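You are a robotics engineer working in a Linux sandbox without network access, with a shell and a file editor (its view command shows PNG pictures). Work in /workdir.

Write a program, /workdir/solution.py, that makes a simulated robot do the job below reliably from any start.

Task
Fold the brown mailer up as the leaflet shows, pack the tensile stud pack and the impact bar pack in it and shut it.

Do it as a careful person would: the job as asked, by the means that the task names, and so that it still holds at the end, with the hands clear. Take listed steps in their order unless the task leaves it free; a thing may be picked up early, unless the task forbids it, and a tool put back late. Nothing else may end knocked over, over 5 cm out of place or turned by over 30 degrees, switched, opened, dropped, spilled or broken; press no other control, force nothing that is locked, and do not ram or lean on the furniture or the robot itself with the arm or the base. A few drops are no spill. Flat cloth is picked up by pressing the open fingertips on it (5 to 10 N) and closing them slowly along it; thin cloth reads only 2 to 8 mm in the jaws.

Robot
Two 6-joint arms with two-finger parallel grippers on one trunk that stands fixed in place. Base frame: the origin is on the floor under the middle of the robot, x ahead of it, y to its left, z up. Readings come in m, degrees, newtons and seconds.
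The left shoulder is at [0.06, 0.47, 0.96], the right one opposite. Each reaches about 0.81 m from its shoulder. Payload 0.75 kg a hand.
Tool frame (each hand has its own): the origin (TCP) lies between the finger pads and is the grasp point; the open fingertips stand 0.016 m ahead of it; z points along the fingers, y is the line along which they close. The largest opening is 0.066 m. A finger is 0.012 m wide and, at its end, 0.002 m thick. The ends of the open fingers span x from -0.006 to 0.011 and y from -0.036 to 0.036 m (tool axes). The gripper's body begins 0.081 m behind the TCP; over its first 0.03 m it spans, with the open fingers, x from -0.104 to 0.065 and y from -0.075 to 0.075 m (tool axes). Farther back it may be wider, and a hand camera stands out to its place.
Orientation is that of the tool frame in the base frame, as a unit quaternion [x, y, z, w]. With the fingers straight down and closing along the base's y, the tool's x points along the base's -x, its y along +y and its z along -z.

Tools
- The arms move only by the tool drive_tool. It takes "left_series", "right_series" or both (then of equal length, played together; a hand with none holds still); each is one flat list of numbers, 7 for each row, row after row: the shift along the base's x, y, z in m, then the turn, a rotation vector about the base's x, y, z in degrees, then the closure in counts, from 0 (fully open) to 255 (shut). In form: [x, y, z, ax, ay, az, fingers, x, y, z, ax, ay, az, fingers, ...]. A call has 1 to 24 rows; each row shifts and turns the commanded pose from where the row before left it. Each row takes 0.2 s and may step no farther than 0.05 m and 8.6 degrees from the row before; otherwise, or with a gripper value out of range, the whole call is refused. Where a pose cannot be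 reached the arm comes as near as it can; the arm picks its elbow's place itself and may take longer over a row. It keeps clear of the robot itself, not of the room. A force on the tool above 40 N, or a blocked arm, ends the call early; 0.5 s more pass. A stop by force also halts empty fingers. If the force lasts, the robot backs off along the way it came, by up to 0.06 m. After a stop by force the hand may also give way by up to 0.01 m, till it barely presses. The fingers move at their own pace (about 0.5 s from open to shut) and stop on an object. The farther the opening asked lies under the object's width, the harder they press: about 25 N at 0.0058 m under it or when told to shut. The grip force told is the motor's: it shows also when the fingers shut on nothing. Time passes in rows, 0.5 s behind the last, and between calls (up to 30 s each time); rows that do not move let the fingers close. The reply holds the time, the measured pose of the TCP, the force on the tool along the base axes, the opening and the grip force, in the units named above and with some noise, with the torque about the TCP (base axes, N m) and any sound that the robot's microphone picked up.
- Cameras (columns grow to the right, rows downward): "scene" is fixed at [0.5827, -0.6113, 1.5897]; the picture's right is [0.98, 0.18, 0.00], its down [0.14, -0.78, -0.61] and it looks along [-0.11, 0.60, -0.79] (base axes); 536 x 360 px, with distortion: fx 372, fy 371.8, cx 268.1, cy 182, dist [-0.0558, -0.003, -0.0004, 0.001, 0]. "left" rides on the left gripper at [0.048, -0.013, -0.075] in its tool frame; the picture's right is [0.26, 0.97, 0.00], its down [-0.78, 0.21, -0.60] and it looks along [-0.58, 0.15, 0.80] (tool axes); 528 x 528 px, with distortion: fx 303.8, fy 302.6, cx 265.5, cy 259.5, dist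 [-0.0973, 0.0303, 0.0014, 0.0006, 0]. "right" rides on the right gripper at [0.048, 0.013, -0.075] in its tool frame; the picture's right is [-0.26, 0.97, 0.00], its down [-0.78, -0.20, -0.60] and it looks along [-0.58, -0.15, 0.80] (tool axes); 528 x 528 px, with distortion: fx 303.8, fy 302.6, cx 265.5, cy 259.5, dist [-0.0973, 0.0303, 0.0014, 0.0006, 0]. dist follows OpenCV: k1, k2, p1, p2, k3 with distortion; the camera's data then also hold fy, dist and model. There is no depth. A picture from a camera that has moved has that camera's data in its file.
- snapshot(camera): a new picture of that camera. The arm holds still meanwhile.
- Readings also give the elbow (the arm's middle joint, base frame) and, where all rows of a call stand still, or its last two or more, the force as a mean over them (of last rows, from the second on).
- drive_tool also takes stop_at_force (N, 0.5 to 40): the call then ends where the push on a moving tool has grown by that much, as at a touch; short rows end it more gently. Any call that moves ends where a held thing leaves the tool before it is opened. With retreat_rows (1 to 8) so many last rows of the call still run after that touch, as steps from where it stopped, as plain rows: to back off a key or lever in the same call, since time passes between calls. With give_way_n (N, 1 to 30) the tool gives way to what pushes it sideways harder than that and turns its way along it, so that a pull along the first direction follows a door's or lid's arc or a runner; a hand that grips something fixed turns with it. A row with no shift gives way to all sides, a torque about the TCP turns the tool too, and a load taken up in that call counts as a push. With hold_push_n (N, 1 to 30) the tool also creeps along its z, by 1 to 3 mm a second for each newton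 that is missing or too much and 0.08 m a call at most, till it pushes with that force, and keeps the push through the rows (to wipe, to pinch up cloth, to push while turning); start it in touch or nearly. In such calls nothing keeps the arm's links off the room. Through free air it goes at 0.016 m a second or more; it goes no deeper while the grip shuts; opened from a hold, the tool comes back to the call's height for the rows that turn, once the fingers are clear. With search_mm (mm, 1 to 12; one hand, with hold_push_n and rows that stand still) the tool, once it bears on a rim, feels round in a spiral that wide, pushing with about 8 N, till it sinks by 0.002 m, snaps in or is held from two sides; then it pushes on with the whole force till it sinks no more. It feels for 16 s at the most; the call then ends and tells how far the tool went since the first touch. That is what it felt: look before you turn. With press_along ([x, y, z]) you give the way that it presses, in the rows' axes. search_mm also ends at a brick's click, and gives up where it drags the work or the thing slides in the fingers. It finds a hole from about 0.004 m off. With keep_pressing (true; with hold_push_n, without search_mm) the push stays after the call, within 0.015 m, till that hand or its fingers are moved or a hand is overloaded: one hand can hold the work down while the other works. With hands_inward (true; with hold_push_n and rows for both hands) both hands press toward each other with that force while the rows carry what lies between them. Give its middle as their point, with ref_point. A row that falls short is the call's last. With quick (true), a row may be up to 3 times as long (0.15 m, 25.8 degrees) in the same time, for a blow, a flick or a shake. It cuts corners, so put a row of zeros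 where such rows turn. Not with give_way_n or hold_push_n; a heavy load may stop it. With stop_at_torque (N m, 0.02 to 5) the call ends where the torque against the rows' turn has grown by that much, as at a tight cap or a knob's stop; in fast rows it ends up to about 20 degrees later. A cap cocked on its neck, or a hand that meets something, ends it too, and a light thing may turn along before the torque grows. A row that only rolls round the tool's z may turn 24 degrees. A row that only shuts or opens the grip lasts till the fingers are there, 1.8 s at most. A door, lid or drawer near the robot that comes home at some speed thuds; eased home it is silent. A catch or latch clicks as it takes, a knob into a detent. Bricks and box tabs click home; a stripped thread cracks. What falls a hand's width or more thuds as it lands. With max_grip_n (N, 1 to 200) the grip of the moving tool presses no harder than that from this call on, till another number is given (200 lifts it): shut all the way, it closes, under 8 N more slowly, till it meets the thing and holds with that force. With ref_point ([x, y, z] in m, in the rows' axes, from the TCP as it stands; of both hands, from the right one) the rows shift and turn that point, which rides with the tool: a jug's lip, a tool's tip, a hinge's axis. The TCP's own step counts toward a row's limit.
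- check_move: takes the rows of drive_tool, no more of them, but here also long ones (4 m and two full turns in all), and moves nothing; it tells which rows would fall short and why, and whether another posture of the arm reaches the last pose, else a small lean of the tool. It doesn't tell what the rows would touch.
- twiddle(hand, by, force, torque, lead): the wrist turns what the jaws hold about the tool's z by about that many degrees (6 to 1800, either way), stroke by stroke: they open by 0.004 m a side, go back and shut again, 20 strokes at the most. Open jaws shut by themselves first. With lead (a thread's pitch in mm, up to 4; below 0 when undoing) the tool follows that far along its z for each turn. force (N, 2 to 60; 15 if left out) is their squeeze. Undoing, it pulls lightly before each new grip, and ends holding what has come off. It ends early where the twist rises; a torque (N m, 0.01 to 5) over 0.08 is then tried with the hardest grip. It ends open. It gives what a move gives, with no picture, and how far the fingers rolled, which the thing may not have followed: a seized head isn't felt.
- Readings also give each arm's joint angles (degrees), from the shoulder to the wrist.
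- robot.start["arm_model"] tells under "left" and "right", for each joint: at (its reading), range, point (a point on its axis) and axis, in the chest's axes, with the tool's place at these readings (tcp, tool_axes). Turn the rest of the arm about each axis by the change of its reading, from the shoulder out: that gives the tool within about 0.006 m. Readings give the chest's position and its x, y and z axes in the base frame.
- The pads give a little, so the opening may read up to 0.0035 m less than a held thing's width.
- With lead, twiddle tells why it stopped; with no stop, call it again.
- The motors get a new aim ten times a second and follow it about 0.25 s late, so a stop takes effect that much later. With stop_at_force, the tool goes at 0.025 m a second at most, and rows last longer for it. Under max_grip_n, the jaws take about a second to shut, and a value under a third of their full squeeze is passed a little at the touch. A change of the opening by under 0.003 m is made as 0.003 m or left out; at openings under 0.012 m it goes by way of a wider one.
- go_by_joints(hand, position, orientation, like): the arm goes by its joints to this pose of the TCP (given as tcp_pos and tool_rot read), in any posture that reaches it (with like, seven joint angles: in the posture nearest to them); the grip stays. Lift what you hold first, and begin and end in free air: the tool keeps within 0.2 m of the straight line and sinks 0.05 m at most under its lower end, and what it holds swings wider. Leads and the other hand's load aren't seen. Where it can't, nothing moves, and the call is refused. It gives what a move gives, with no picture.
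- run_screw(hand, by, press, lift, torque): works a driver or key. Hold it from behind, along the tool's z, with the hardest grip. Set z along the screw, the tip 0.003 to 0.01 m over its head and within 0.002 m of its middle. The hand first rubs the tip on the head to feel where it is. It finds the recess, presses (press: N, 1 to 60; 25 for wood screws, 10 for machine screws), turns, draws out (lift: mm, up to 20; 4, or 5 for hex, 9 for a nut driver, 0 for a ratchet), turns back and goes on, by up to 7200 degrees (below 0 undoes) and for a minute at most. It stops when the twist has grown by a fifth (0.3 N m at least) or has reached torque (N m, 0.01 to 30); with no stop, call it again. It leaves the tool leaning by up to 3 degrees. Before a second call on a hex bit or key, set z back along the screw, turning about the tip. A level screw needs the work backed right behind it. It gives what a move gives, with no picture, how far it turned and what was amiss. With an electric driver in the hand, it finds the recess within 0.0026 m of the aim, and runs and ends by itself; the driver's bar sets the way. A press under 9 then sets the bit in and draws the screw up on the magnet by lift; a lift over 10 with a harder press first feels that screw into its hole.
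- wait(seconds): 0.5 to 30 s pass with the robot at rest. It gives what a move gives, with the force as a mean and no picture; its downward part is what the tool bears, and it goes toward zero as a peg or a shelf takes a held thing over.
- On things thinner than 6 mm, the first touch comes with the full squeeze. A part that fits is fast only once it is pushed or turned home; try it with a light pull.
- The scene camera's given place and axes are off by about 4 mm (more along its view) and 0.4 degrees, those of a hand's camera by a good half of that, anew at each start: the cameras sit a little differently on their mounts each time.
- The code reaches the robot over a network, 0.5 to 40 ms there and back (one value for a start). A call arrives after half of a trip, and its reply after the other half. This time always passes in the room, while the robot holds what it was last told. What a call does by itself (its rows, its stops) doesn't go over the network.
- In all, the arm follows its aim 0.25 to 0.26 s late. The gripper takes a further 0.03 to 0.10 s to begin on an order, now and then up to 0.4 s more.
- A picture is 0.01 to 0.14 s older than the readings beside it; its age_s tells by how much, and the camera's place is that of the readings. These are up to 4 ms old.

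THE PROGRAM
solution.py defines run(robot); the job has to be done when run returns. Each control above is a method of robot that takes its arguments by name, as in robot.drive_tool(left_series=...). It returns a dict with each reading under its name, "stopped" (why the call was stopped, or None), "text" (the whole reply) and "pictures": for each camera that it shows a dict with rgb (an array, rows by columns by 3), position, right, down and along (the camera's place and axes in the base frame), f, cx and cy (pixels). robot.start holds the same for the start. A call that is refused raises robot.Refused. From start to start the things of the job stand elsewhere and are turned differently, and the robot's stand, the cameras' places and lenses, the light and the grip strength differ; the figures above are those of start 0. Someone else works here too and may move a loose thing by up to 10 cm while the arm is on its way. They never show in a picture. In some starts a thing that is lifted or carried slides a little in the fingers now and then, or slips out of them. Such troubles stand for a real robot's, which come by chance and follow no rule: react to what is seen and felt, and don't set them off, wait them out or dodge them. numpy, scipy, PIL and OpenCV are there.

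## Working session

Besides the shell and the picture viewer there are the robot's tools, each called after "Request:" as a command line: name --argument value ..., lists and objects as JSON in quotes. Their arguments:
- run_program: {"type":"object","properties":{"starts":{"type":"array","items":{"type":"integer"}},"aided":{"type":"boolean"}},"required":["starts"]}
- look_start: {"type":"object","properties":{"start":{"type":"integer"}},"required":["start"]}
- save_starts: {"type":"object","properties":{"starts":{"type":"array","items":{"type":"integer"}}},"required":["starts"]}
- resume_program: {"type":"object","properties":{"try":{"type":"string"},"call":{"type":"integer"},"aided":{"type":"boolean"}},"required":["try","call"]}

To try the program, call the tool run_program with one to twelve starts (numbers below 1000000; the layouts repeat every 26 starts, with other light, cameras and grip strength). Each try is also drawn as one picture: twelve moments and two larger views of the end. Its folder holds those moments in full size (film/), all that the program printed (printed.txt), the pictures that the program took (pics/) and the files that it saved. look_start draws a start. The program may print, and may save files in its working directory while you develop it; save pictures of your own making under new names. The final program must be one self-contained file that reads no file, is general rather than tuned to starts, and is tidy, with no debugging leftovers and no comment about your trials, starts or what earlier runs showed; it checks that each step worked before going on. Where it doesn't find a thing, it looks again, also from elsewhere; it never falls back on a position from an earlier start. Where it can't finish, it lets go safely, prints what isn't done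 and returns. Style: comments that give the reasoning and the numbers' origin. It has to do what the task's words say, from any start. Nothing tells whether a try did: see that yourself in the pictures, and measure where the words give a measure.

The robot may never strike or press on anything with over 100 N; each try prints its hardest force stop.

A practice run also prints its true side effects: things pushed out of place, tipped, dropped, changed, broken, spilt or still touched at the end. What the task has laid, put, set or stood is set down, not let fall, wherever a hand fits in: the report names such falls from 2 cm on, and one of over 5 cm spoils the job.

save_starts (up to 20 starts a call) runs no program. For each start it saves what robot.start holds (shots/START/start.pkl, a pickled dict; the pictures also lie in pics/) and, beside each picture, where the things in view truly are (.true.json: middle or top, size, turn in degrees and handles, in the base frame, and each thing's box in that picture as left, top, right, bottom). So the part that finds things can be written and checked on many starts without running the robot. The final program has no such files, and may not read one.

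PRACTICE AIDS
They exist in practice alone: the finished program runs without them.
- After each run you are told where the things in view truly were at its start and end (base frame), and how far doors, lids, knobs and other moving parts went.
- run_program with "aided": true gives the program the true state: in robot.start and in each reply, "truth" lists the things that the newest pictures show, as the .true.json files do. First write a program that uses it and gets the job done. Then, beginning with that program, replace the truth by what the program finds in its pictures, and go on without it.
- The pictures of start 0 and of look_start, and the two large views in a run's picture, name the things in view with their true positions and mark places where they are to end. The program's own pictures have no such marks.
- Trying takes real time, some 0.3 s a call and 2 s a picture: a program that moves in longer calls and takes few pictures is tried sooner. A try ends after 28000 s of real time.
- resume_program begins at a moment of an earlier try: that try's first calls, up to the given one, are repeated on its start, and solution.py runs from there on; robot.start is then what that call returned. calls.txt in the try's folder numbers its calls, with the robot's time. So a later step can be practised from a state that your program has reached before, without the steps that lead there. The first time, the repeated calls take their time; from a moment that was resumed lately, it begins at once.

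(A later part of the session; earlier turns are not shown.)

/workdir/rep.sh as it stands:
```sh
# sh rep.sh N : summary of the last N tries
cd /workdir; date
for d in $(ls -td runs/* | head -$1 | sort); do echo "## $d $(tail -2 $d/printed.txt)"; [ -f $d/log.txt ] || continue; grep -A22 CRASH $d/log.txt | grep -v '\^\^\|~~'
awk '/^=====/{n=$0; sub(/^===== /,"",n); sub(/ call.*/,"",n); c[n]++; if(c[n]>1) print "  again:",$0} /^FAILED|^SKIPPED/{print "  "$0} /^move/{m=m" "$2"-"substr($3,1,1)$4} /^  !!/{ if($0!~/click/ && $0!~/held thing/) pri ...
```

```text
truly, parts that move: brown mailer back wall turns from 90 (shut) to 0 (open) degrees: -0 at the start, -0 to 145 on the way, 91.2 at the end; brown mailer front wall turns from 90 (shut) to 0 (open) degrees: 0 at the start, 0 to 143.5 on the way, 89.2 at the end; brown mailer right outer wall turns from 90 (shut) to 0 (open) degrees: 0 at the start, 0 to 90 on the way, 89.5 at the end; brown mailer left outer wall turns from 90 (shut) to 0 (open) degrees: 0 at the start, 0 to 90.5 on the way, 89.6 at the end; brown mailer right back ear turns from 90 (shut) to 0 (open) degrees: 0 at the start, -9.1 to 151.3 on the way, 89.6 at the end; brown mailer left back ear turns from 90 (shut) to 0 (open) degrees: 0 at the start, -23.4 to 154.6 on the way, 89.6 at the end; brown mailer right front ear turns from 90 (shut) to 0 (open) degrees: -0 at the start, -18.5 to 153.6 on the way, 89.5 at the end; brown mailer right wall top turns from 90 (shut) to 0 (open) degrees: 0 at the start, 0 to 98.2 on the way, 87 at the end
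The mailer is folded, packed and shut.

start 203: the program ran to its end; ended at 1643 s after 877 calls; force stops 0; side effects: none; picture: runs/116_start203/film.png
truly, at the start (base frame, m): brown mailer middle [0.369, 0.101, 0.741], turned -62.0 degrees; tensile stud pack middle [0.674, -0.163, 0.756], turned -142.0 degrees; brown mailer inside top [0.373, 0.103, 0.743], turned -62.0 degrees; impact bar pack middle [0.615, -0.087, 0.756], turned -142.0 degrees; brown mailer front wall middle [0.289, 0.058, 0.741], turned to 0.0 degrees (shut 90.0, open 0.0); brown mailer left outer wall middle [0.309, 0.214, 0.741], turned to 0.0 degrees (shut 90.0, open 0.0); brown mailer left front ear middle [0.233, 0.167, 0.741], turned to -0.0 degrees (shut 90.0, open 0.0); brown mailer left wall top middle [0.294, 0.243, 0.741], turned to 0.0 degrees (shut 90.0, open 0.0); brown mailer back wall middle [0.45, 0.144, 0.741], turned to -0.0 degrees (shut 90.0, open 0.0); brown mailer left back ear middle [0.391, 0.251, 0.741], turned to 0.0 degrees (shut 90.0, open 0.0); brown mailer left inner wall middle [0.279, 0.271, 0.741], turned to 0.0 degrees (shut 90.0, open 0.0); brown mailer right front ear middle [0.348, -0.049, 0.741], turned to -0.0 degrees (shut 90.0, open 0.0); brown mailer right outer wall middle [0.43, -0.012, 0.741], turned to 0.0 degrees (shut 90.0, open 0.0); brown mailer right back ear middle [0.506, 0.035, 0.741], turned to 0.0 degrees (shut 90.0, open 0.0); brown mailer right wall top middle [0.445, -0.041, 0.741], turned to 0.0 degrees (shut 90.0, open 0.0); brown mailer right inner wall middle [0.46, -0.07, 0.741], turned to 0.0 degrees (shut 90.0, open 0.0)
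truly, at the end (base frame, m): brown mailer left wall top middle [0.374, 0.128, 0.801], turned to 80.3 degrees (shut 90.0, open 0.0); brown mailer left outer wall middle [0.373, 0.132, 0.771], turned to 89.6 degrees (shut 90.0, open 0.0); brown mailer left lid wing middle [0.374, 0.12, 0.776], turned to 89.0 degrees (shut 90.0, open 0.0); brown mailer left inner wall middle [0.374, 0.124, 0.773], turned to 99.0 degrees (shut 90.0, open 0.0); brown mailer right wall top middle [0.391, -0.061, 0.801], turned to 80.3 degrees (shut 90.0, open 0.0); brown mailer right outer wall middle [0.392, -0.065, 0.771], turned to 89.6 degrees (shut 90.0, open 0.0); brown mailer right inner wall middle [0.391, -0.058, 0.773], turned to 98.9 degrees (shut 90.0, open 0.0); brown mailer right lid wing middle [0.39, -0.054, 0.776], turned to 88.9 degrees (shut 90.0, open 0.0); brown mailer lid middle [0.383, 0.033, 0.798], turned to 91.0 degrees (shut 90.0, open 0.0); brown mailer front wall middle [0.321, 0.028, 0.771], turned to 89.1 degrees (shut 90.0, open 0.0); brown mailer tuck flap middle [0.324, 0.028, 0.77], turned to 88.6 degrees (shut 90.0, open 0.0); brown mailer back wall middle [0.443, 0.039, 0.771], turned to 91.3 degrees (shut 90.0, open 0.0); mailer leaflet middle [0.644, 0.439, 0.873], turned -39.0 degrees; dispatch board middle [0.645, -0.125, 0.744], turned -142.0 degrees
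truly, parts that move: brown mailer front wall turns from 90 (shut) to 0 (open) degrees: 0 at the start, 0 to 145.5 on the way, 89.1 at the end; brown mailer left outer wall turns from 90 (shut) to 0 (open) degrees: 0 at the start, 0 to 90.5 on the way, 89.6 at the end; brown mailer left front ear turns from 90 (shut) to 0 (open) degrees: -0 at the start, -24.4 to 155.8 on the way, 89.5 at the end; brown mailer left wall top turns from 90 (shut) to 0 (open) degrees: 0 at the start, 0 to 98.1 on the way, 80.3 at the end; brown mailer back wall turns from 90 (shut) to 0 (open) degrees: -0 at the start, -0 to 147.2 on the way, 91.3 at the end; brown mailer left back ear turns from 90 (shut) to 0 (open) degrees: 0 at the start, -27.9 to 157.2 on the way, 89.6 at the end; brown mailer left inner wall turns from 90 (shut) to 0 (open) degrees: 0 at the start, 0 to 107.8 on the way, 99 at the end; brown mailer right front ear turns from 90 (shut) to 0 (open) degrees: -0 at the start, -24.4 to 143.9 on the way, 89.5 at the end
The mailer is folded, packed and shut.

start 204: the program ran to its end; ended at 1533 s after 748 calls; force stops 0; side effects: none; picture: runs/116_start204/film.png
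truly, at the start (base frame, m): brown mailer middle [0.355, 0.045, 0.741], turned -29.0 degrees; tensile stud pack middle [0.683, -0.151, 0.756], turned -78.0 degrees; brown mailer inside top [0.357, 0.049, 0.743], turned -29.0 degrees; impact bar pack middle [0.589, -0.17, 0.756], turned -78.0 degrees; brown mailer back wall middle [0.399, 0.125, 0.741], turned to -0.0 degrees (shut 90.0, open 0.0); brown mailer left back ear middle [0.292, 0.183, 0.741], turned to 0.0 degrees (shut 90.0, open 0.0); brown mailer left outer wall middle [0.243, 0.108, 0.741], turned to 0.0 degrees (shut 90.0, open 0.0); brown mailer left wall top middle [0.214, 0.124, 0.741], turned to 0.0 degrees (shut 90.0, open 0.0); brown mailer right front ear middle [0.418, -0.093, 0.741], turned to -0.0 degrees (shut 90.0, open 0.0); brown mailer left lid wing middle [0.349, 0.257, 0.741], turned to 0.0 degrees (shut 90.0, open 0.0); brown mailer lid middle [0.443, 0.203, 0.741], turned to -0.0 degrees (shut 90.0, open 0.0); brown mailer left inner wall middle [0.186, 0.14, 0.741], turned to 0.0 degrees (shut 90.0, open 0.0); brown mailer left front ear middle [0.204, 0.027, 0.741], turned to -0.0 degrees (shut 90.0, open 0.0); brown mailer front wall middle [0.31, -0.034, 0.741], turned to 0.0 degrees (shut 90.0, open 0.0); brown mailer right back ear middle [0.505, 0.064, 0.741], turned to 0.0 degrees (shut 90.0, open 0.0); brown mailer right outer wall middle [0.466, -0.017, 0.741], turned to 0.0 degrees (shut 90.0, open 0.0)
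truly, at the end (base frame, m): brown mailer left wall top middle [0.369, 0.16, 0.801], turned to 80.2 degrees (shut 90.0, open 0.0); brown mailer left outer wall middle [0.369, 0.164, 0.771], turned to 89.6 degrees (shut 90.0, open 0.0); brown mailer left lid wing middle [0.37, 0.152, 0.776], turned to 89.0 degrees (shut 90.0, open 0.0); brown mailer left inner wall middle [0.37, 0.156, 0.773], turned to 99.0 degrees (shut 90.0, open 0.0); brown mailer lid middle [0.381, 0.066, 0.798], turned to 90.9 degrees (shut 90.0, open 0.0); brown mailer front wall middle [0.319, 0.058, 0.771], turned to 89.1 degrees (shut 90.0, open 0.0); brown mailer tuck flap middle [0.322, 0.059, 0.77], turned to 88.6 degrees (shut 90.0, open 0.0); brown mailer right wall top middle [0.392, -0.029, 0.801], turned to 81.0 degrees (shut 90.0, open 0.0); brown mailer back wall middle [0.441, 0.073, 0.771], turned to 91.3 degrees (shut 90.0, open 0.0); brown mailer right outer wall middle [0.392, -0.032, 0.771], turned to 89.6 degrees (shut 90.0, open 0.0); brown mailer right inner wall middle [0.391, -0.025, 0.773], turned to 98.3 degrees (shut 90.0, open 0.0); dispatch board middle [0.636, -0.161, 0.744], turned -78.0 degrees
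truly, parts that move: brown mailer back wall turns from 90 (shut) to 0 (open) degrees: -0 at the start, -0 to 145.9 on the way, 91.3 at the end; brown mailer left back ear turns from 90 (shut) to 0 (open) degrees: 0 at the start, -26.4 to 152.1 on the way, 89.6 at the end; brown mailer left outer wall turns from 90 (shut) to 0 (open) degrees: 0 at the start, 0 to 90.4 on the way, 89.6 at the end; brown mailer left wall top turns from 90 (shut) to 0 (open) degrees: 0 at the start, -0.2 to 98.3 on the way, 80.2 at the end; brown mailer right front ear turns from 90 (shut) to 0 (open) degrees: -0 at the start, -21.7 to 147.5 on the way, 89.5 at the end; brown mailer left lid wing turns from 90 (shut) to 0 (open) degrees: 0 at the start, -0.9 to 92.2 on the way, 89 at the end; brown mailer lid turns from 90 (shut) to 0 (open) degrees: -0 at the start, -38 to 90.9 on the way, 90.9 at the end; brown mailer left inner wall turns from 90 (shut) to 0 (open) degrees: 0 at the start, -0.1 to 109.6 on the way, 99 at the end
The mailer is folded, packed and shut.

start 205: the program ran to its end; ended at 1568 s after 812 calls; force stops 0; side effects: none; picture: runs/116_start205/film.png
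truly, at the start (base frame, m): brown mailer middle [0.328, 0.038, 0.741], turned -22.0 degrees; tensile stud pack middle [0.58, -0.146, 0.756], turned 63.0 degrees; brown mailer inside top [0.33, 0.042, 0.743], turned -22.0 degrees; impact bar pack middle [0.666, -0.189, 0.756], turned 63.0 degrees; brown mailer left outer wall middle [0.21, 0.087, 0.741], turned to 0.0 degrees (shut 90.0, open 0.0); brown mailer back wall middle [0.363, 0.123, 0.741], turned to -0.0 degrees (shut 90.0, open 0.0); brown mailer front wall middle [0.294, -0.046, 0.741], turned to 0.0 degrees (shut 90.0, open 0.0); brown mailer left wall top middle [0.18, 0.099, 0.741], turned to 0.0 degrees (shut 90.0, open 0.0); brown mailer left back ear middle [0.249, 0.168, 0.741], turned to 0.0 degrees (shut 90.0, open 0.0); brown mailer left front ear middle [0.181, 0.002, 0.741], turned to -0.0 degrees (shut 90.0, open 0.0); brown mailer left inner wall middle [0.15, 0.112, 0.741], turned to 0.0 degrees (shut 90.0, open 0.0); brown mailer right outer wall middle [0.447, -0.01, 0.741], turned to 0.0 degrees (shut 90.0, open 0.0); brown mailer lid middle [0.397, 0.205, 0.741], turned to -0.0 degrees (shut 90.0, open 0.0); brown mailer left lid wing middle [0.297, 0.248, 0.741], turned to 0.0 degrees (shut 90.0, open 0.0); brown mailer right back ear middle [0.476, 0.075, 0.741], turned to 0.0 degrees (shut 90.0, open 0.0); brown mailer right front ear middle [0.407, -0.091, 0.741], turned to -0.0 degrees (shut 90.0, open 0.0)
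truly, at the end (base frame, m): brown mailer left wall top middle [0.334, 0.132, 0.801], turned to 80.2 degrees (shut 90.0, open 0.0); brown mailer left outer wall middle [0.333, 0.135, 0.771], turned to 89.6 degrees (shut 90.0, open 0.0); brown mailer left lid wing middle [0.334, 0.124, 0.776], turned to 89.0 degrees (shut 90.0, open 0.0); brown mailer left inner wall middle [0.334, 0.128, 0.773], turned to 99.0 degrees (shut 90.0, open 0.0); brown mailer right wall top middle [0.357, -0.057, 0.801], turned to 80.4 degrees (shut 90.0, open 0.0); brown mailer lid middle [0.346, 0.038, 0.798], turned to 91.0 degrees (shut 90.0, open 0.0); brown mailer right outer wall middle [0.358, -0.06, 0.771], turned to 89.6 degrees (shut 90.0, open 0.0); brown mailer right inner wall middle [0.357, -0.053, 0.773], turned to 98.8 degrees (shut 90.0, open 0.0); brown mailer back wall middle [0.406, 0.045, 0.771], turned to 91.2 degrees (shut 90.0, open 0.0); brown mailer front wall middle [0.284, 0.03, 0.771], turned to 89.2 degrees (shut 90.0, open 0.0); mailer leaflet middle [0.65, 0.433, 0.873], turned -33.0 degrees; dispatch board middle [0.624, -0.167, 0.744], turned 63.0 degrees
truly, parts that move: brown mailer left outer wall turns from 90 (shut) to 0 (open) degrees: 0 at the start, 0 to 90.5 on the way, 89.6 at the end; brown mailer back wall turns from 90 (shut) to 0 (open) degrees: -0 at the start, -0 to 146.4 on the way, 91.2 at the end; brown mailer front wall turns from 90 (shut) to 0 (open) degrees: 0 at the start, 0 to 143.5 on the way, 89.2 at the end; brown mailer left wall top turns from 90 (shut) to 0 (open) degrees: 0 at the start, -0.3 to 98.2 on the way, 80.2 at the end; brown mailer left back ear turns from 90 (shut) to 0 (open) degrees: 0 at the start, -27.1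 to 154.2 on the way, 89.6 at the end; brown mailer left front ear turns from 90 (shut) to 0 (open) degrees: -0 at the start, -19 to 154.4 on the way, 89.5 at the end; brown mailer left inner wall turns from 90 (shut) to 0 (open) degrees: 0 at the start, -0.2 to 109.1 on the way, 99 at the end; brown mailer right outer wall turns from 90 (shut) to 0 (open) degrees: 0 at the start, 0 to 90.4 on the way, 89.6 at the end
The mailer is folded, packed and shut.

start 206: the program ran to its end; ended at 1935 s after 1065 calls; force stops 0; side effects: none; picture: runs/116_start206/film.png
truly, at the start (base frame, m): brown mailer middle [0.301, 0.231, 0.741], turned -28.0 degrees; tensile stud pack middle [0.555, 0.028, 0.756], turned -26.0 degrees; brown mailer inside top [0.303, 0.234, 0.743], turned -28.0 degrees; impact bar pack middle [0.512, -0.058, 0.756], turned -26.0 degrees; brown mailer right front ear middle [0.367, 0.094, 0.741], turned to -0.0 degrees (shut 90.0, open 0.0); dispatch board middle [0.534, -0.015, 0.744], turned -26.0 degrees; brown mailer right lid wing middle [0.483, 0.34, 0.741], turned to 0.0 degrees (shut 90.0, open 0.0); brown mailer lid middle [0.386, 0.39, 0.741], turned to -0.0 degrees (shut 90.0, open 0.0); brown mailer back wall middle [0.344, 0.311, 0.741], turned to -0.0 degrees (shut 90.0, open 0.0); brown mailer right back ear middle [0.451, 0.253, 0.741], turned to 0.0 degrees (shut 90.0, open 0.0); brown mailer tuck flap middle [0.426, 0.466, 0.741], turned to -0.0 degrees (shut 90.0, open 0.0); brown mailer front wall middle [0.259, 0.151, 0.741], turned to 0.0 degrees (shut 90.0, open 0.0); brown mailer right inner wall middle [0.472, 0.14, 0.741], turned to 0.0 degrees (shut 90.0, open 0.0); brown mailer right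 wall top middle [0.443, 0.155, 0.741], turned to 0.0 degrees (shut 90.0, open 0.0); brown mailer right outer wall middle [0.414, 0.171, 0.741], turned to 0.0 degrees (shut 90.0, open 0.0); brown mailer left lid wing middle [0.291, 0.442, 0.741], turned to 0.0 degrees (shut 90.0, open 0.0)
truly, at the end (base frame, m): brown mailer left wall top middle [0.32, 0.156, 0.801], turned to 80.1 degrees (shut 90.0, open 0.0); brown mailer left outer wall middle [0.319, 0.159, 0.771], turned to 89.6 degrees (shut 90.0, open 0.0); brown mailer left lid wing middle [0.322, 0.148, 0.776], turned to 89.0 degrees (shut 90.0, open 0.0); brown mailer left inner wall middle [0.321, 0.152, 0.773], turned to 99.1 degrees (shut 90.0, open 0.0); brown mailer lid middle [0.345, 0.064, 0.798], turned to 90.9 degrees (shut 90.0, open 0.0); brown mailer back wall middle [0.403, 0.079, 0.771], turned to 91.3 degrees (shut 90.0, open 0.0); brown mailer right wall top middle [0.368, -0.029, 0.801], turned to 80.4 degrees (shut 90.0, open 0.0); brown mailer front wall middle [0.284, 0.048, 0.771], turned to 89.1 degrees (shut 90.0, open 0.0); brown mailer right outer wall middle [0.369, -0.032, 0.771], turned to 89.6 degrees (shut 90.0, open 0.0); brown mailer right inner wall middle [0.367, -0.025, 0.773], turned to 98.8 degrees (shut 90.0, open 0.0)
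truly, parts that move: brown mailer right front ear turns from 90 (shut) to 0 (open) degrees: -0 at the start, -23.5 to 150.9 on the way, 89.5 at the end; brown mailer right lid wing turns from 90 (shut) to 0 (open) degrees: 0 at the start, -3.8 to 92.8 on the way, 89 at the end; brown mailer lid turns from 90 (shut) to 0 (open) degrees: -0 at the start, -41.8 to 90.9 on the way, 90.9 at the end; brown mailer back wall turns from 90 (shut) to 0 (open) degrees: -0 at the start, -0 to 147.2 on the way, 91.3 at the end; brown mailer right back ear turns from 90 (shut) to 0 (open) degrees: 0 at the start, -28.3 to 152.8 on the way, 89.6 at the end; brown mailer tuck flap turns from 90 (shut) to 0 (open) degrees: -0 at the start, -0 to 113.9 on the way, 88.6 at the end; brown mailer front wall turns from 90 (shut) to 0 (open) degrees: 0 at the start, 0 to 144.8 on the way, 89.1 at the end; brown mailer right inner wall turns from 90 (shut) to 0 (open) degrees: 0 at the start, -3 to 110.7 on the way, 98.8 at the end
The mailer is folded, packed and shut.

start 207: the program ran to its end; ended at 1620 s after 841 calls; force stops 0; side effects: none; picture: runs/116_start207/film.png
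truly, at the start (base frame, m): brown mailer middle [0.38, 0.102, 0.741], turned -56.0 degrees; tensile stud pack middle [0.572, -0.138, 0.756], turned 135.0 degrees; brown mailer inside top [0.383, 0.104, 0.743], turned -56.0 degrees; impact bar pack middle [0.64, -0.07, 0.756], turned 135.0 degrees; brown mailer back wall middle [0.456, 0.153, 0.741], turned to -0.0 degrees (shut 90.0, open 0.0); brown mailer left outer wall middle [0.309, 0.208, 0.741], turned to 0.0 degrees (shut 90.0, open 0.0); brown mailer left back ear middle [0.386, 0.254, 0.741], turned to 0.0 degrees (shut 90.0, open 0.0); brown mailer left wall top middle [0.29, 0.236, 0.741], turned to 0.0 degrees (shut 90.0, open 0.0); brown mailer front wall middle [0.304, 0.051, 0.741], turned to 0.0 degrees (shut 90.0, open 0.0); brown mailer lid middle [0.53, 0.203, 0.741], turned to -0.0 degrees (shut 90.0, open 0.0); brown mailer left front ear middle [0.237, 0.154, 0.741], turned to -0.0 degrees (shut 90.0, open 0.0); brown mailer left lid wing middle [0.47, 0.294, 0.741], turned to 0.0 degrees (shut 90.0, open 0.0); brown mailer left inner wall middle [0.272, 0.262, 0.741], turned to 0.0 degrees (shut 90.0, open 0.0); brown mailer right back ear middle [0.522, 0.051, 0.741], turned to 0.0 degrees (shut 90.0, open 0.0); brown mailer right outer wall middle [0.451, -0.004, 0.741], turned to 0.0 degrees (shut 90.0, open 0.0); brown mailer right front ear middle [0.373, -0.05, 0.741], turned to -0.0 degrees (shut 90.0, open 0.0)
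truly, at the end (base frame, m): brown mailer left wall top middle [0.372, 0.164, 0.801], turned to 80.2 degrees (shut 90.0, open 0.0); brown mailer left outer wall middle [0.372, 0.167, 0.771], turned to 89.6 degrees (shut 90.0, open 0.0); brown mailer left lid wing middle [0.373, 0.156, 0.776], turned to 89.0 degrees (shut 90.0, open 0.0); brown mailer left inner wall middle [0.372, 0.16, 0.773], turned to 99.0 degrees (shut 90.0, open 0.0); brown mailer lid middle [0.38, 0.069, 0.798], turned to 91.0 degrees (shut 90.0, open 0.0); brown mailer front wall middle [0.318, 0.064, 0.771], turned to 89.2 degrees (shut 90.0, open 0.0); brown mailer back wall middle [0.44, 0.074, 0.771], turned to 91.2 degrees (shut 90.0, open 0.0); brown mailer right wall top middle [0.386, -0.026, 0.801], turned to 80.2 degrees (shut 90.0, open 0.0); brown mailer right outer wall middle [0.387, -0.029, 0.771], turned to 89.6 degrees (shut 90.0, open 0.0); brown mailer right inner wall middle [0.386, -0.022, 0.773], turned to 99.0 degrees (shut 90.0, open 0.0); brown mailer right lid wing middle [0.386, -0.018, 0.776], turned to 89.0 degrees (shut 90.0, open 0.0); dispatch board middle [0.606, -0.104, 0.744], turned 135.0 degrees; mailer leaflet middle [0.686, 0.504, 0.873], turned -39.0 degrees
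truly, parts that move: brown mailer back wall turns from 90 (shut) to 0 (open) degrees: -0 at the start, -0 to 146.2 on the way, 91.2 at the end; brown mailer left outer wall turns from 90 (shut) to 0 (open) degrees: 0 at the start, 0 to 90.4 on the way, 89.6 at the end; brown mailer left back ear turns from 90 (shut) to 0 (open) degrees: 0 at the start, -27.6 to 152.4 on the way, 89.6 at the end; brown mailer left wall top turns from 90 (shut) to 0 (open) degrees: 0 at the start, 0 to 98.2 on the way, 80.2 at the end; brown mailer front wall turns from 90 (shut) to 0 (open) degrees: 0 at the start, 0 to 144.6 on the way, 89.2 at the end; brown mailer lid turns from 90 (shut) to 0 (open) degrees: -0 at the start, -37.9 to 91 on the way, 91 at the end; brown mailer left front ear turns from 90 (shut) to 0 (open) degrees: -0 at the start, -22.2 to 155.4 on the way, 89.5 at the end; brown mailer left lid wing turns from 90 (shut) to 0 (open) degrees: 0 at the start, 0 to 91.8 on the way, 89 at the end
The mailer is folded, packed and shut.

start 211: the program ran to its end; ended at 1740 s after 872 calls; force stops 0; side effects: none; picture: runs/116_start211/film.png
truly, at the start (base frame, m): brown mailer middle [0.346, 0.182, 0.741], turned -46.0 degrees; tensile stud pack middle [0.524, -0.091, 0.756], turned 135.0 degrees; brown mailer inside top [0.349, 0.185, 0.743], turned -46.0 degrees; impact bar pack middle [0.591, -0.023, 0.756], turned 135.0 degrees; brown mailer left lid wing middle [0.403, 0.386, 0.741], turned to 0.0 degrees (shut 90.0, open 0.0); brown mailer lid middle [0.477, 0.306, 0.741], turned to -0.0 degrees (shut 90.0, open 0.0); brown mailer tuck flap middle [0.539, 0.365, 0.741], turned to -0.0 degrees (shut 90.0, open 0.0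); brown mailer left back ear middle [0.327, 0.333, 0.741], turned to 0.0 degrees (shut 90.0, open 0.0); brown mailer back wall middle [0.412, 0.245, 0.741], turned to -0.0 degrees (shut 90.0, open 0.0); mailer leaflet middle [0.635, 0.531, 0.873], turned -37.0 degrees; brown mailer right lid wing middle [0.552, 0.228, 0.741], turned to 0.0 degrees (shut 90.0, open 0.0); brown mailer left outer wall middle [0.258, 0.275, 0.741], turned to 0.0 degrees (shut 90.0, open 0.0); brown mailer left wall top middle [0.235, 0.299, 0.741], turned to 0.0 degrees (shut 90.0, open 0.0); brown mailer right back ear middle [0.495, 0.155, 0.741], turned to 0.0 degrees (shut 90.0, open 0.0); brown mailer left inner wall middle [0.213, 0.322, 0.741], turned to 0.0 degrees (shut 90.0, open 0.0); brown mailer right outer wall middle [0.434, 0.089, 0.741], turned to 0.0 degrees (shut 90.0, open 0.0)
truly, at the end (base frame, m): brown mailer left wall top middle [0.348, 0.16, 0.801], turned to 80.2 degrees (shut 90.0, open 0.0); brown mailer left outer wall middle [0.348, 0.163, 0.771], turned to 89.6 degrees (shut 90.0, open 0.0); brown mailer left lid wing middle [0.349, 0.152, 0.776], turned to 88.9 degrees (shut 90.0, open 0.0); brown mailer left inner wall middle [0.349, 0.156, 0.773], turned to 99.0 degrees (shut 90.0, open 0.0); brown mailer lid middle [0.364, 0.066, 0.798], turned to 91.0 degrees (shut 90.0, open 0.0); brown mailer back wall middle [0.424, 0.076, 0.771], turned to 91.2 degrees (shut 90.0, open 0.0); brown mailer front wall middle [0.303, 0.056, 0.771], turned to 89.2 degrees (shut 90.0, open 0.0); brown mailer tuck flap middle [0.306, 0.056, 0.77], turned to 88.6 degrees (shut 90.0, open 0.0); brown mailer right wall top middle [0.379, -0.028, 0.801], turned to 80.9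 degrees (shut 90.0, open 0.0); brown mailer right outer wall middle [0.38, -0.031, 0.771], turned to 89.6 degrees (shut 90.0, open 0.0); brown mailer right inner wall middle [0.379, -0.024, 0.773], turned to 98.4 degrees (shut 90.0, open 0.0); mailer leaflet middle [0.635, 0.531, 0.873], turned -37.0 degrees; dispatch board middle [0.579, -0.08, 0.744], turned 136.0 degrees
truly, parts that move: brown mailer left lid wing turns from 90 (shut) to 0 (open) degrees: 0 at the start, -0.5 to 91 on the way, 88.9 at the end; brown mailer lid turns from 90 (shut) to 0 (open) degrees: -0 at the start, -40.6 to 91 on the way, 91 at the end; brown mailer tuck flap turns from 90 (shut) to 0 (open) degrees: -0 at the start, -0 to 119.1 on the way, 88.6 at the end; brown mailer left back ear turns from 90 (shut) to 0 (open) degrees: 0 at the start, -28.1 to 155.6 on the way, 89.6 at the end; brown mailer back wall turns from 90 (shut) to 0 (open) degrees: -0 at the start, -0 to 147.1 on the way, 91.2 at the end; brown mailer right lid wing turns from 90 (shut) to 0 (open) degrees: 0 at the start, 0 to 93.3 on the way, 88.9 at the end; brown mailer left outer wall turns from 90 (shut) to 0 (open) degrees: 0 at the start, 0 to 90.4 on the way, 89.6 at the end; brown mailer left wall top turns from 90 (shut) to 0 (open) degrees: 0 at the start, 0 to 98.2 on the way, 80.2 at the end
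The mailer is folded, packed and shut.

start 212: the program ran to its end; ended at 1580 s after 784 calls; force stops 0; side effects: none; picture: runs/116_start212/film.png
truly, at the start (base frame, m): brown mailer middle [0.371, 0.027, 0.741], turned -53.0 degrees; tensile stud pack middle [0.647, -0.148, 0.756], turned -17.0 degrees; brown mailer inside top [0.375, 0.029, 0.743], turned -53.0 degrees; impact bar pack middle [0.62, -0.24, 0.756], turned -17.0 degrees; brown mailer left outer wall middle [0.294, 0.129, 0.741], turned to 0.0 degrees (shut 90.0, open 0.0); brown mailer left back ear middle [0.369, 0.179, 0.741], turned to 0.0 degrees (shut 90.0, open 0.0); brown mailer left wall top middle [0.274, 0.155, 0.741], turned to 0.0 degrees (shut 90.0, open 0.0); brown mailer back wall middle [0.444, 0.082, 0.741], turned to -0.0 degrees (shut 90.0, open 0.0); brown mailer left inner wall middle [0.255, 0.181, 0.741], turned to 0.0 degrees (shut 90.0, open 0.0); brown mailer left front ear middle [0.226, 0.07, 0.741], turned to -0.0 degrees (shut 90.0, open 0.0); brown mailer front wall middle [0.299, -0.028, 0.741], turned to 0.0 degrees (shut 90.0, open 0.0); brown mailer left lid wing middle [0.451, 0.223, 0.741], turned to 0.0 degrees (shut 90.0, open 0.0); brown mailer lid middle [0.515, 0.136, 0.741], turned to -0.0 degrees (shut 90.0, open 0.0); brown mailer right outer wall middle [0.449, -0.075, 0.741], turned to 0.0 degrees (shut 90.0, open 0.0); brown mailer right back ear middle [0.517, -0.016, 0.741], turned to 0.0 degrees (shut 90.0, open 0.0); brown mailer right front ear middle [0.374, -0.125, 0.741], turned to -0.0 degrees (shut 90.0, open 0.0)
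truly, at the end (base frame, m): brown mailer left wall top middle [0.364, 0.123, 0.801], turned to 81.2 degrees (shut 90.0, open 0.0); brown mailer left outer wall middle [0.363, 0.126, 0.771], turned to 89.6 degrees (shut 90.0, open 0.0); brown mailer left lid wing middle [0.365, 0.115, 0.776], turned to 89.0 degrees (shut 90.0, open 0.0); brown mailer left inner wall middle [0.364, 0.119, 0.773], turned to 98.1 degrees (shut 90.0, open 0.0); brown mailer right wall top middle [0.391, -0.066, 0.801], turned to 80.5 degrees (shut 90.0, open 0.0); brown mailer right outer wall middle [0.392, -0.069, 0.771], turned to 89.6 degrees (shut 90.0, open 0.0); brown mailer right inner wall middle [0.391, -0.062, 0.773], turned to 98.7 degrees (shut 90.0, open 0.0); brown mailer right lid wing middle [0.39, -0.058, 0.776], turned to 89.0 degrees (shut 90.0, open 0.0); brown mailer lid middle [0.378, 0.029, 0.798], turned to 91.2 degrees (shut 90.0, open 0.0); brown mailer back wall middle [0.438, 0.037, 0.771], turned to 91.0 degrees (shut 90.0, open 0.0); brown mailer front wall middle [0.316, 0.02, 0.771], turned to 89.4 degrees (shut 90.0, open 0.0); mailer leaflet middle [0.669, 0.338, 0.873], turned -60.0 degrees; dispatch board middle [0.635, -0.193, 0.744], turned -17.0 degrees
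truly, parts that move: brown mailer left outer wall turns from 90 (shut) to 0 (open) degrees: 0 at the start, 0 to 90.5 on the way, 89.6 at the end; brown mailer left back ear turns from 90 (shut) to 0 (open) degrees: 0 at the start, -26.5 to 154.1 on the way, 89.6 at the end; brown mailer left wall top turns from 90 (shut) to 0 (open) degrees: 0 at the start, 0 to 97.9 on the way, 81.2 at the end; brown mailer back wall turns from 90 (shut) to 0 (open) degrees: -0 at the start, -0 to 146 on the way, 91 at the end; brown mailer left inner wall turns from 90 (shut) to 0 (open) degrees: 0 at the start, -0.1 to 107.4 on the way, 98.1 at the end; brown mailer left front ear turns from 90 (shut) to 0 (open) degrees: -0 at the start, -16.9 to 154.4 on the way, 89.5 at the end; brown mailer front wall turns from 90 (shut) to 0 (open) degrees: 0 at the start, 0 to 142.7 on the way, 89.4 at the end; brown mailer left lid wing turns from 90 (shut) to 0 (open) degrees: 0 at the start, 0 to 92.5 on the way, 89 at the end
The mailer is folded, packed and shut.

start 213: the program ran to its end; ended at 1580 s after 791 calls; force stops 0; side effects: none; picture: runs/116_start213/film.png
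truly, at the start (base frame, m): brown mailer middle [0.304, 0.164, 0.741], turned -47.0 degrees; tensile stud pack middle [0.616, -0.078, 0.756], turned -97.0 degrees; brown mailer inside top [0.307, 0.167, 0.743], turned -47.0 degrees; impact bar pack middle [0.521, -0.067, 0.756], turned -97.0 degrees; brown mailer back wall middle [0.37, 0.227, 0.741], turned to -0.0 degrees (shut 90.0, open 0.0); brown mailer lid middle [0.435, 0.288, 0.741], turned to -0.0 degrees (shut 90.0, open 0.0); brown mailer left back ear middle [0.285, 0.314, 0.741], turned to 0.0 degrees (shut 90.0, open 0.0); brown mailer left lid wing middle [0.361, 0.368, 0.741], turned to 0.0 degrees (shut 90.0, open 0.0); brown mailer right back ear middle [0.454, 0.137, 0.741], turned to 0.0 degrees (shut 90.0, open 0.0); brown mailer right lid wing middle [0.511, 0.21, 0.741], turned to 0.0 degrees (shut 90.0, open 0.0); brown mailer tuck flap middle [0.497, 0.347, 0.741], turned to -0.0 degrees (shut 90.0, open 0.0); brown mailer left outer wall middle [0.216, 0.257, 0.741], turned to 0.0 degrees (shut 90.0, open 0.0); brown mailer right outer wall middle [0.392, 0.071, 0.741], turned to 0.0 degrees (shut 90.0, open 0.0); brown mailer left wall top middle [0.194, 0.281, 0.741], turned to 0.0 degrees (shut 90.0, open 0.0); brown mailer right wall top middle [0.415, 0.047, 0.741], turned to 0.0 degrees (shut 90.0, open 0.0); brown mailer front wall middle [0.239, 0.101, 0.741], turned to 0.0 degrees (shut 90.0, open 0.0)
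truly, at the end (base frame, m): brown mailer left wall top middle [0.364, 0.15, 0.801], turned to 80.5 degrees (shut 90.0, open 0.0); brown mailer left outer wall middle [0.363, 0.153, 0.771], turned to 89.6 degrees (shut 90.0, open 0.0); brown mailer left lid wing middle [0.365, 0.142, 0.776], turned to 89.0 degrees (shut 90.0, open 0.0); brown mailer left inner wall middle [0.364, 0.146, 0.773], turned to 98.7 degrees (shut 90.0, open 0.0); brown mailer lid middle [0.379, 0.056, 0.798], turned to 91.0 degrees (shut 90.0, open 0.0); brown mailer right wall top middle [0.394, -0.038, 0.801], turned to 80.3 degrees (shut 90.0, open 0.0); brown mailer front wall middle [0.318, 0.046, 0.771], turned to 89.1 degrees (shut 90.0, open 0.0); brown mailer tuck flap middle [0.321, 0.047, 0.77], turned to 88.6 degrees (shut 90.0, open 0.0); brown mailer back wall middle [0.439, 0.066, 0.771], turned to 91.3 degrees (shut 90.0, open 0.0); brown mailer right outer wall middle [0.395, -0.041, 0.771], turned to 89.6 degrees (shut 90.0, open 0.0); brown mailer right inner wall middle [0.394, -0.034, 0.773], turned to 98.9 degrees (shut 90.0, open 0.0); brown mailer right lid wing middle [0.393, -0.03, 0.776], turned to 89.0 degrees (shut 90.0, open 0.0); mailer leaflet middle [0.633, 0.447, 0.873], turned -47.0 degrees; dispatch board middle [0.571, -0.104, 0.744], turned -92.0 degrees
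truly, parts that move: brown mailer back wall turns from 90 (shut) to 0 (open) degrees: -0 at the start, -0 to 147 on the way, 91.3 at the end; brown mailer lid turns from 90 (shut) to 0 (open) degrees: -0 at the start, -43.3 to 91 on the way, 91 at the end; brown mailer left back ear turns from 90 (shut) to 0 (open) degrees: 0 at the start, -27.9 to 155.7 on the way, 89.6 at the end; brown mailer left lid wing turns from 90 (shut) to 0 (open) degrees: 0 at the start, 0 to 92.1 on the way, 89 at the end; brown mailer right back ear turns from 90 (shut) to 0 (open) degrees: 0 at the start, -27.9 to 150.7 on the way, 89.6 at the end; brown mailer right lid wing turns from 90 (shut) to 0 (open) degrees: 0 at the start, -6.1 to 92.6 on the way, 89 at the end; brown mailer tuck flap turns from 90 (shut) to 0 (open) degrees: -0 at the start, -0 to 118.3 on the way, 88.6 at the end; brown mailer left outer wall turns from 90 (shut) to 0 (open) degrees: 0 at the start, 0 to 90.5 on the way, 89.6 at the end
The mailer is folded, packed and shut.

start 224: the program ran to its end; ended at 1715 s after 878 calls; force stops 0; side effects: none; picture: runs/116_start224/film.png
truly, at the start (base frame, m): brown mailer middle [0.27, 0.146, 0.741], turned -34.0 degrees; tensile stud pack middle [0.482, -0.089, 0.756], turned 135.0 degrees; brown mailer inside top [0.272, 0.15, 0.743], turned -34.0 degrees; impact bar pack middle [0.55, -0.02, 0.756], turned 135.0 degrees; brown mailer right lid wing middle [0.462, 0.236, 0.741], turned to 0.0 degrees (shut 90.0, open 0.0); brown mailer lid middle [0.371, 0.296, 0.741], turned to -0.0 degrees (shut 90.0, open 0.0); brown mailer tuck flap middle [0.419, 0.366, 0.741], turned to -0.0 degrees (shut 90.0, open 0.0); brown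 mailer right back ear middle [0.421, 0.152, 0.741], turned to 0.0 degrees (shut 90.0, open 0.0); brown mailer right front ear middle [0.32, 0.003, 0.741], turned to -0.0 degrees (shut 90.0, open 0.0); brown mailer back wall middle [0.321, 0.222, 0.741], turned to -0.0 degrees (shut 90.0, open 0.0); brown mailer left lid wing middle [0.282, 0.358, 0.741], turned to 0.0 degrees (shut 90.0, open 0.0); brown mailer right inner wall middle [0.43, 0.038, 0.741], turned to 0.0 degrees (shut 90.0, open 0.0); brown mailer right wall top middle [0.403, 0.056, 0.741], turned to 0.0 degrees (shut 90.0, open 0.0); dispatch board middle [0.516, -0.054, 0.744], turned 135.0 degrees; brown mailer right outer wall middle [0.376, 0.074, 0.741], turned to 0.0 degrees (shut 90.0, open 0.0); mailer leaflet middle [0.582, 0.542, 0.873], turned -27.0 degrees
truly, at the end (base frame, m): brown mailer left wall top middle [0.342, 0.143, 0.801], turned to 80.6 degrees (shut 90.0, open 0.0); brown mailer left outer wall middle [0.341, 0.146, 0.771], turned to 89.6 degrees (shut 90.0, open 0.0); brown mailer left lid wing middle [0.343, 0.135, 0.776], turned to 89.0 degrees (shut 90.0, open 0.0); brown mailer left inner wall middle [0.342, 0.139, 0.773], turned to 98.6 degrees (shut 90.0, open 0.0); brown mailer lid middle [0.351, 0.048, 0.798], turned to 91.1 degrees (shut 90.0, open 0.0); brown mailer right wall top middle [0.36, -0.047, 0.801], turned to 80.7 degrees (shut 90.0, open 0.0); brown mailer right outer wall middle [0.36, -0.05, 0.771], turned to 89.6 degrees (shut 90.0, open 0.0); brown mailer right inner wall middle [0.36, -0.043, 0.773], turned to 98.5 degrees (shut 90.0, open 0.0); brown mailer back wall middle [0.412, 0.054, 0.771], turned to 91.1 degrees (shut 90.0, open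 0.0); brown mailer front wall middle [0.289, 0.042, 0.771], turned to 89.3 degrees (shut 90.0, open 0.0); mailer leaflet middle [0.582, 0.542, 0.873], turned -27.0 degrees; dispatch board middle [0.547, -0.076, 0.744], turned 133.0 degrees
truly, parts that move: brown mailer right lid wing turns from 90 (shut) to 0 (open) degrees: 0 at the start, -4.9 to 90.9 on the way, 89 at the end; brown mailer lid turns from 90 (shut) to 0 (open) degrees: -0 at the start, -41.1 to 91.2 on the way, 91.1 at the end; brown mailer tuck flap turns from 90 (shut) to 0 (open) degrees: -0 at the start, -0.8 to 133.6 on the way, 88.4 at the end; brown mailer right back ear turns from 90 (shut) to 0 (open) degrees: 0 at the start, -25.2 to 149.4 on the way, 89.6 at the end; brown mailer right front ear turns from 90 (shut) to 0 (open) degrees: -0 at the start, -17.1 to 150.9 on the way, 89.5 at the end; brown mailer back wall turns from 90 (shut) to 0 (open) degrees: -0 at the start, -0 to 145.4 on the way, 91.1 at the end; brown mailer left lid wing turns from 90 (shut) to 0 (open) degrees: 0 at the start, -28.1 to 90.7 on the way, 89 at the end; brown mailer right inner wall turns from 90 (shut) to 0 (open) degrees: 0 at the start, 0 to 109.8 on the way, 98.5 at the end
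The mailer is folded, packed and shut.
```

```bash
cd /workdir && cp -r src old/src13; sh rep.sh 12 | grep -v "^  look"
```

```text
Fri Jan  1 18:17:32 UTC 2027
## runs/116_start202 The mailer is folded, packed and shut.
  moves: in-t39 nudge-i12 nudge-i7 aside-i16 in-i6 in-t36 in-i12
## runs/116_start203 The mailer is folded, packed and shut.
  moves: aside-i4 in-i10 aside-t12 in-t35 aside-i1 aside-t5 aside-t2 in-t190 in-i25
## runs/116_start204 The mailer is folded, packed and shut.
  moves: in-i13 nudge-t43 nudge-t71 nudge-t9 aside-t8 in-t30 in-t41 in-i11
## runs/116_start205 The mailer is folded, packed and shut.
  FAILED 234 the back wall stays flat ['action:3612', 'raise_back:2010', 'repeat_until:58', 'need:41']
  again: ===== raise the back wall call 244 t 409
  FAILED 664 the impact bar pack is not where it was seen ['action:3612', 'fetch:3207', 'carry:2842']
  again: ===== pack the impact bar pack call 674 t 1256
  moves: in-t31 aside-i5 in-i7 in-t30 in-i7 in-i3
## runs/116_start206 The mailer is folded, packed and shut.
  FAILED 282 the tensile stud pack cannot be reached ['action:3612', 'fetch:3199', 'need:41']
  again: ===== bring the tensile stud pack within reach call 292 t 466
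  FAILED 299 the tensile stud pack cannot be reached ['action:3612', 'fetch:3199', 'need:41']
  SKIPPED bring the tensile stud pack within reach
  FAILED 819 the tensile stud pack cannot be reached ['action:3612', 'fetch:3199', 'need:41']
  again: ===== pack the tensile stud pack call 829 t 1505
  FAILED 839 the tensile stud pack cannot be reached ['action:3612', 'fetch:3199', 'need:41']
  again: ===== pack the tensile stud pack call 865 t 1557
  moves: aside-i5 in-i12 nudge-t49 nudge-t2 aside-t3 aside-i0 aside-t1 aside-t1 in-t496 in-t499 in-t597 in-t594 in-t36 in-i21
## runs/116_start207 The mailer is folded, packed and shut.
  moves: aside-t52 aside-t2 in-t29 nudge-i10 nudge-i5 aside-i1 in-i13 in-t62 in-i21
## runs/116_start211 The mailer is folded, packed and shut.
  again: ===== shut the lid call 853 t 1684
  moves: aside-t17 in-t30 nudge-i83 aside-i20 in-i6 in-t38 in-i16
## runs/116_start212 The mailer is folded, packed and shut.
  moves: in-i5 aside-t7 in-t35 in-t29 in-i16
## runs/116_start213 The mailer is folded, packed and shut.
  moves: in-i40 aside-t31 in-t29 in-t23 in-i32
## runs/116_start224 The mailer is folded, packed and shut.
  again: ===== fold the right ears in call 423 t 845
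  moves: aside-t2 in-t30 nudge-i18 aside-i3 in-i13 in-t26 aside-i1 in-i11
## runs/116_start226 The mailer is folded, packed and shut.
  FAILED 279 there is no room at the front wall ['action:3612', 'loosen_front:2097', 'need:41']
  again: ===== loosen the front wall call 398 t 660
  again: ===== raise the front wall call 658 t 1174
  again: ===== fold the right ears in call 777 t 1480
  again: ===== shut the lid call 1213 t 2326
  again: ===== shut the lid call 1227 t 2368
  moves: aside-i1 in-i2 aside-t4 in-t30 in-t16 in-i3
## runs/116_start252 Stopped: there is no room at the front wall. Not done: loosen the front wall; raise the back wall; raise the front wall; fold the right ears in; fold the left ears in; roll the right wall in; roll the left wall in; pack the tensile stud pack; pack the impact bar pack; fold the wings in; tuck the flap in; shut the lid.
  FAILED 279 there is no room at the front wall ['action:3612', 'loosen_front:2097', 'need:41']
  again: ===== loosen the front wall call 390 t 641
  FAILED 390 there is no room at the front wall ['action:3612', 'loosen_front:2097', 'need:41']
  again: ===== loosen the front wall call 501 t 836
  FAILED 501 there is no room at the front wall ['action:3612', 'loosen_front:2097', 'need:41']
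  again: ===== loosen the front wall call 613 t 1046
  FAILED 613 there is no room at the front wall ['action:3612', 'loosen_front:2097', 'need:41']
  again: ===== loosen the front wall call 726 t 1252
  FAILED 726 there is no room at the front wall ['action:3612', 'loosen_front:2097', 'need:41']
  moves: aside-i1 in-i3 aside-t4 in-t31
```

```bash
cd /workdir && for d in runs/116_start252 runs/116_start226; do echo "## $d"; grep "=====\|  look\|MARK\|FAILED\|SKIP\|!!" $d/log.txt | grep -v "click\|held thing" | cut -c1-130 | head -75; done
```

```text
## runs/116_start252
  look 84 box [244.8 159.8 -44.6] 
MARK make room call 84 t 157
===== make room call 84 t 157
  look 104 box [244.9 160.3 -44.3] 
MARK bring the impact bar pack within reach call 104 t 185
===== bring the impact bar pack within reach call 104 t 185
MARK bring the tensile stud pack within reach call 134 t 232
===== bring the tensile stud pack within reach call 134 t 232
MARK loosen the front wall call 166 t 268
  look 189 box [256.  160.9 -67.5] 
  look 210 box [256.5 163.3 -76.3] 
  look 230 box [255.2 163.8 -77.6] 
  look 255 box [245.1  57.3 -54.6] 
  look 279 box [253.2 178.7 -77.4] 
===== loosen the front wall call 279 t 468
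FAILED 279 there is no room at the front wall ['action:3612', 'loosen_front:2097', 'need:41']
  look 289 box [253.2 178.8 -77.3] 
  look 309 box [255.7 165.6 -78.4] 
  look 328 box [256.  165.2 -78.4] 
  look 347 box [256.1 165.5 -78.3] 
  look 367 box [256.9 165.7 -78.5] 
  look 390 box [256.6 165.6 -78.5] 
===== loosen the front wall call 390 t 641
FAILED 390 there is no room at the front wall ['action:3612', 'loosen_front:2097', 'need:41']
  look 400 box [256.6 166.  -78.5] 
  look 423 box [256.4 165.6 -78.4] 
  look 443 box [257.  165.3 -78.5] 
  look 462 box [257.4 165.1 -78.6] 
  look 480 box [257.4 165.1 -78.5] 
  look 501 box [256.  165.1 -78.3] 
===== loosen the front wall call 501 t 836
FAILED 501 there is no room at the front wall ['action:3612', 'loosen_front:2097', 'need:41']
  look 511 box [256.  165.3 -78.2] 
  look 533 box [256.3 165.2 -78.3] 
  look 553 box [256.6 165.4 -78.4] 
  look 574 box [256.5 165.  -78.4] 
  look 594 box [256.3 165.4 -78.5] 
  look 613 box [256.5 165.1 -78.5] 
===== loosen the front wall call 613 t 1046
FAILED 613 there is no room at the front wall ['action:3612', 'loosen_front:2097', 'need:41']
  look 623 box [256.5 164.9 -78.5] 
  look 646 box [256.5 165.  -78.4] 
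  look 667 box [256.5 165.3 -78.4] 
  look 686 box [257.  164.6 -78.5] 
  look 707 box [256.7 164.7 -78.6] 
  look 726 box [257.2 164.4 -78.6] 
===== loosen the front wall call 726 t 1252
FAILED 726 there is no room at the front wall ['action:3612', 'loosen_front:2097', 'need:41']
  look 736 box [257.2 164.7 -78.6] 
## runs/116_start226
  look 85 box [245.4 159.8 -44.6] 
MARK make room call 85 t 159
===== make room call 85 t 159
  look 103 box [245.7 160.6 -44.3] 
MARK bring the impact bar pack within reach call 103 t 186
===== bring the impact bar pack within reach call 103 t 186
MARK bring the tensile stud pack within reach call 135 t 234
===== bring the tensile stud pack within reach call 135 t 234
MARK loosen the front wall call 167 t 271
  look 190 box [255.4 126.5 -60.6] 
  look 212 box [254.4 124.1 -64.8] 
  look 238 box [246.3  45.  -53.1] 
  look 256 box [246.9  36.3 -51.3] 
  look 279 box [254.7 134.9 -65. ] 
===== loosen the front wall call 279 t 466
FAILED 279 there is no room at the front wall ['action:3612', 'loosen_front:2097', 'need:41']
  look 289 box [254.8 135.4 -65. ] 
  look 314 box [245.5  45.6 -52.2] 
  look 340 box [256.6 109.6 -61. ] 
  look 360 box [248.4 117.1 -50.1] 
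  look 379 box [247.2 116.6 -48. ] 
  look 398 box [246.  116.  -47.1] 
===== loosen the front wall call 398 t 660
  look 420 box [247.1 116.2 -47.2] front=10
  look 427 box [246.8 116.  -47.1] front=10
MARK raise the back wall call 427 t 708
  look 449 box [254.6 111.4 -57.4] front=11
  look 471 box [246.1  88.  -58.1] front=11
===== raise the back wall call 471 t 788
  look 500 box [243.8  85.9 -56.5] front=10 back=6
  look 517 box [243.5  86.2 -56.5] front=10 back=5
  look 534 box [242.4  85.1 -56.2] front=9 back=33
  look 564 box [233.3  76.2 -53. ] front=10 back=79 lid=-25 lbe=-10 rbe=-7
MARK raise the front wall call 564 t 944
  look 581 box [255.4 117.6 -56.2] front=11 back=80 lid=-28 lbe=-10 rbe=-8
  look 597 box [285.2 156.7 -61.4] front=10 back=80 lid=-30 lbe=-9 rbe=-10
  look 613 box [304.1 181.4 -64.7] front=11 back=80 lid=-31 lbe=-9 rbe=-11
  look 630 box [312.7 194.7 -66.7] front=11 back=79 lid=-30 lbe=-10 rbe=-10
===== raise the front wall call 630 t 1088
  look 658 box [328.5 210.  -60. ] front=35 back=77 lid=-31 lbe=-11 rbe=-10
===== raise the front wall call 658 t 1174
  look 684 box [327.6 211.2 -60. ] front=84 back=76 lid=-30 lfe=-9 lbe=-10 rfe=-8 rbe=-10
MARK fold the right ears in call 684 t 1267
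  look 702 box [314.  162.8 -77.7] front=83 back=76 lid=-31 lfe=-7 lbe=-10 rfe=-7 rbe=-9
  look 719 box [343.9 116.8 -93.9] front=83 back=76 lid=-31 lfe=-10 lbe=-9 rfe=-8 rbe=-10
===== fold the right ears in call 719 t 1337
  look 740 box [344.9 117.  -93.9] front=83 back=68 lid=-30 lfe=-8 lbe=-10 rfe=-9 rbe=89 riw=3
  look 760 box [360.4 126.3 -83.1] front=84 back=69 lid=-30 lfe=-9 lbe=-9 rfe=9 rbe=89 riw=4
  look 777 box [345.2 113.2 -90. ] front=83 back=70 lid=-31 lfe=-9 lbe=-9 rfe=5 rbe=90 riw=4
===== fold the right ears in call 777 t 1480
  look 800 box [344.6 113.5 -89.9] front=74 back=70 lid=-31 lfe=-8 lbe=-10 rfe=89 rbe=90 riw=4
MARK fold the left ears in call 800 t 1538
===== fold the left ears in call 800 t 1538
  look 827 box [344.1 113.2 -89.9] front=75 back=66 lid=-30 lfe=-8 lbe=91 rfe=89 rbe=90 riw=4
  look 845 box [344.3 112.8 -90. ] front=73 back=66 lid=-30 lfe=94 lbe=92 rfe=88 rbe=90 riw=5
MARK roll the right wall in call 845 t 1660
===== roll the right wall in call 845 t 1660
  look 869 box [345.  113.3 -90.2] front=73 back=67 lid=-31 lfe=94 lbe=92 rfe=88 rbe=91 riw=19
  look 878 box [344.4 113.8 -90.2] front=74 back=67 lid=-30 lfe=94 lbe=93 rfe=88 rbe=90 row=42 riw=18
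  look 888 box [343.1 114.2 -90. ] front=76 back=67 lid=-30 lfe=95 lbe=93 rfe=87 rbe=90 row=42 riw=18
  look 892 box [343.2 114.3 -90.1] front=84 back=85 lid=-32 lfe=95 lbe=93 rfe=86 rbe=89 row=42 riw=18
  look 896 box [343.6 114.5 -90.1] front=87 back=87 lid=-32 lfe=95 lbe=93 rfe=86 rbe=89 row=42 riw=18
  look 926 box [356.8 136.3 -90.4] front=87 back=87 lid=-33 lfe=94 lbe=92 rfe=85 rbe=89 row=90 rwt=81 riw=99
MARK roll the left wall in call 926 t 1791
  look 943 box [351.8  67.8 -85.9] front=87 back=87 lid=-32 lfe=95 lbe=93 rfe=90 rbe=90 row=90 rwt=81 riw=99
===== roll the left wall in call 943 t 1819
  look 967 box [352.6  66.7 -85.7] front=87 back=87 lid=-33 lfe=94 lbe=91 liw=15 rfe=90 rbe=90 row=90 rwt=81 riw=99
  look 978 box [352.   66.1 -85.9] front=87 back=87 lid=-32 lfe=94 lbe=91 low=41 liw=18 rfe=90 rbe=90 row=90 rwt=81 riw=99
  look 1000 box [361.1  39.7 -85.7] front=88 back=88 lid=-32 lfe=94 lbe=91 low=89 lwt=81 liw=99 rfe=90 rbe=90 row=90 rwt=81 riw=99
MARK pack the tensile stud pack call 1000 t 1916
  look 1020 box [353.2  63.6 -85.5] front=89 back=88 lid=-31 lfe=90 lbe=90 low=89 lwt=81 liw=99 rfe=90 rbe=90 row=90 rwt=81 riw=99
===== pack the tensile stud pack call 1020 t 1949
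  look 1024 box [353.3  63.4 -85.7] front=89 back=88 lid=-32 lfe=90 lbe=90 low=89 lwt=81 liw=99 rfe=90 rbe=90 row=90 rwt=81 riw=99
MARK pack the impact bar pack call 1070 t 2009
===== pack the impact bar pack call 1070 t 2009
```

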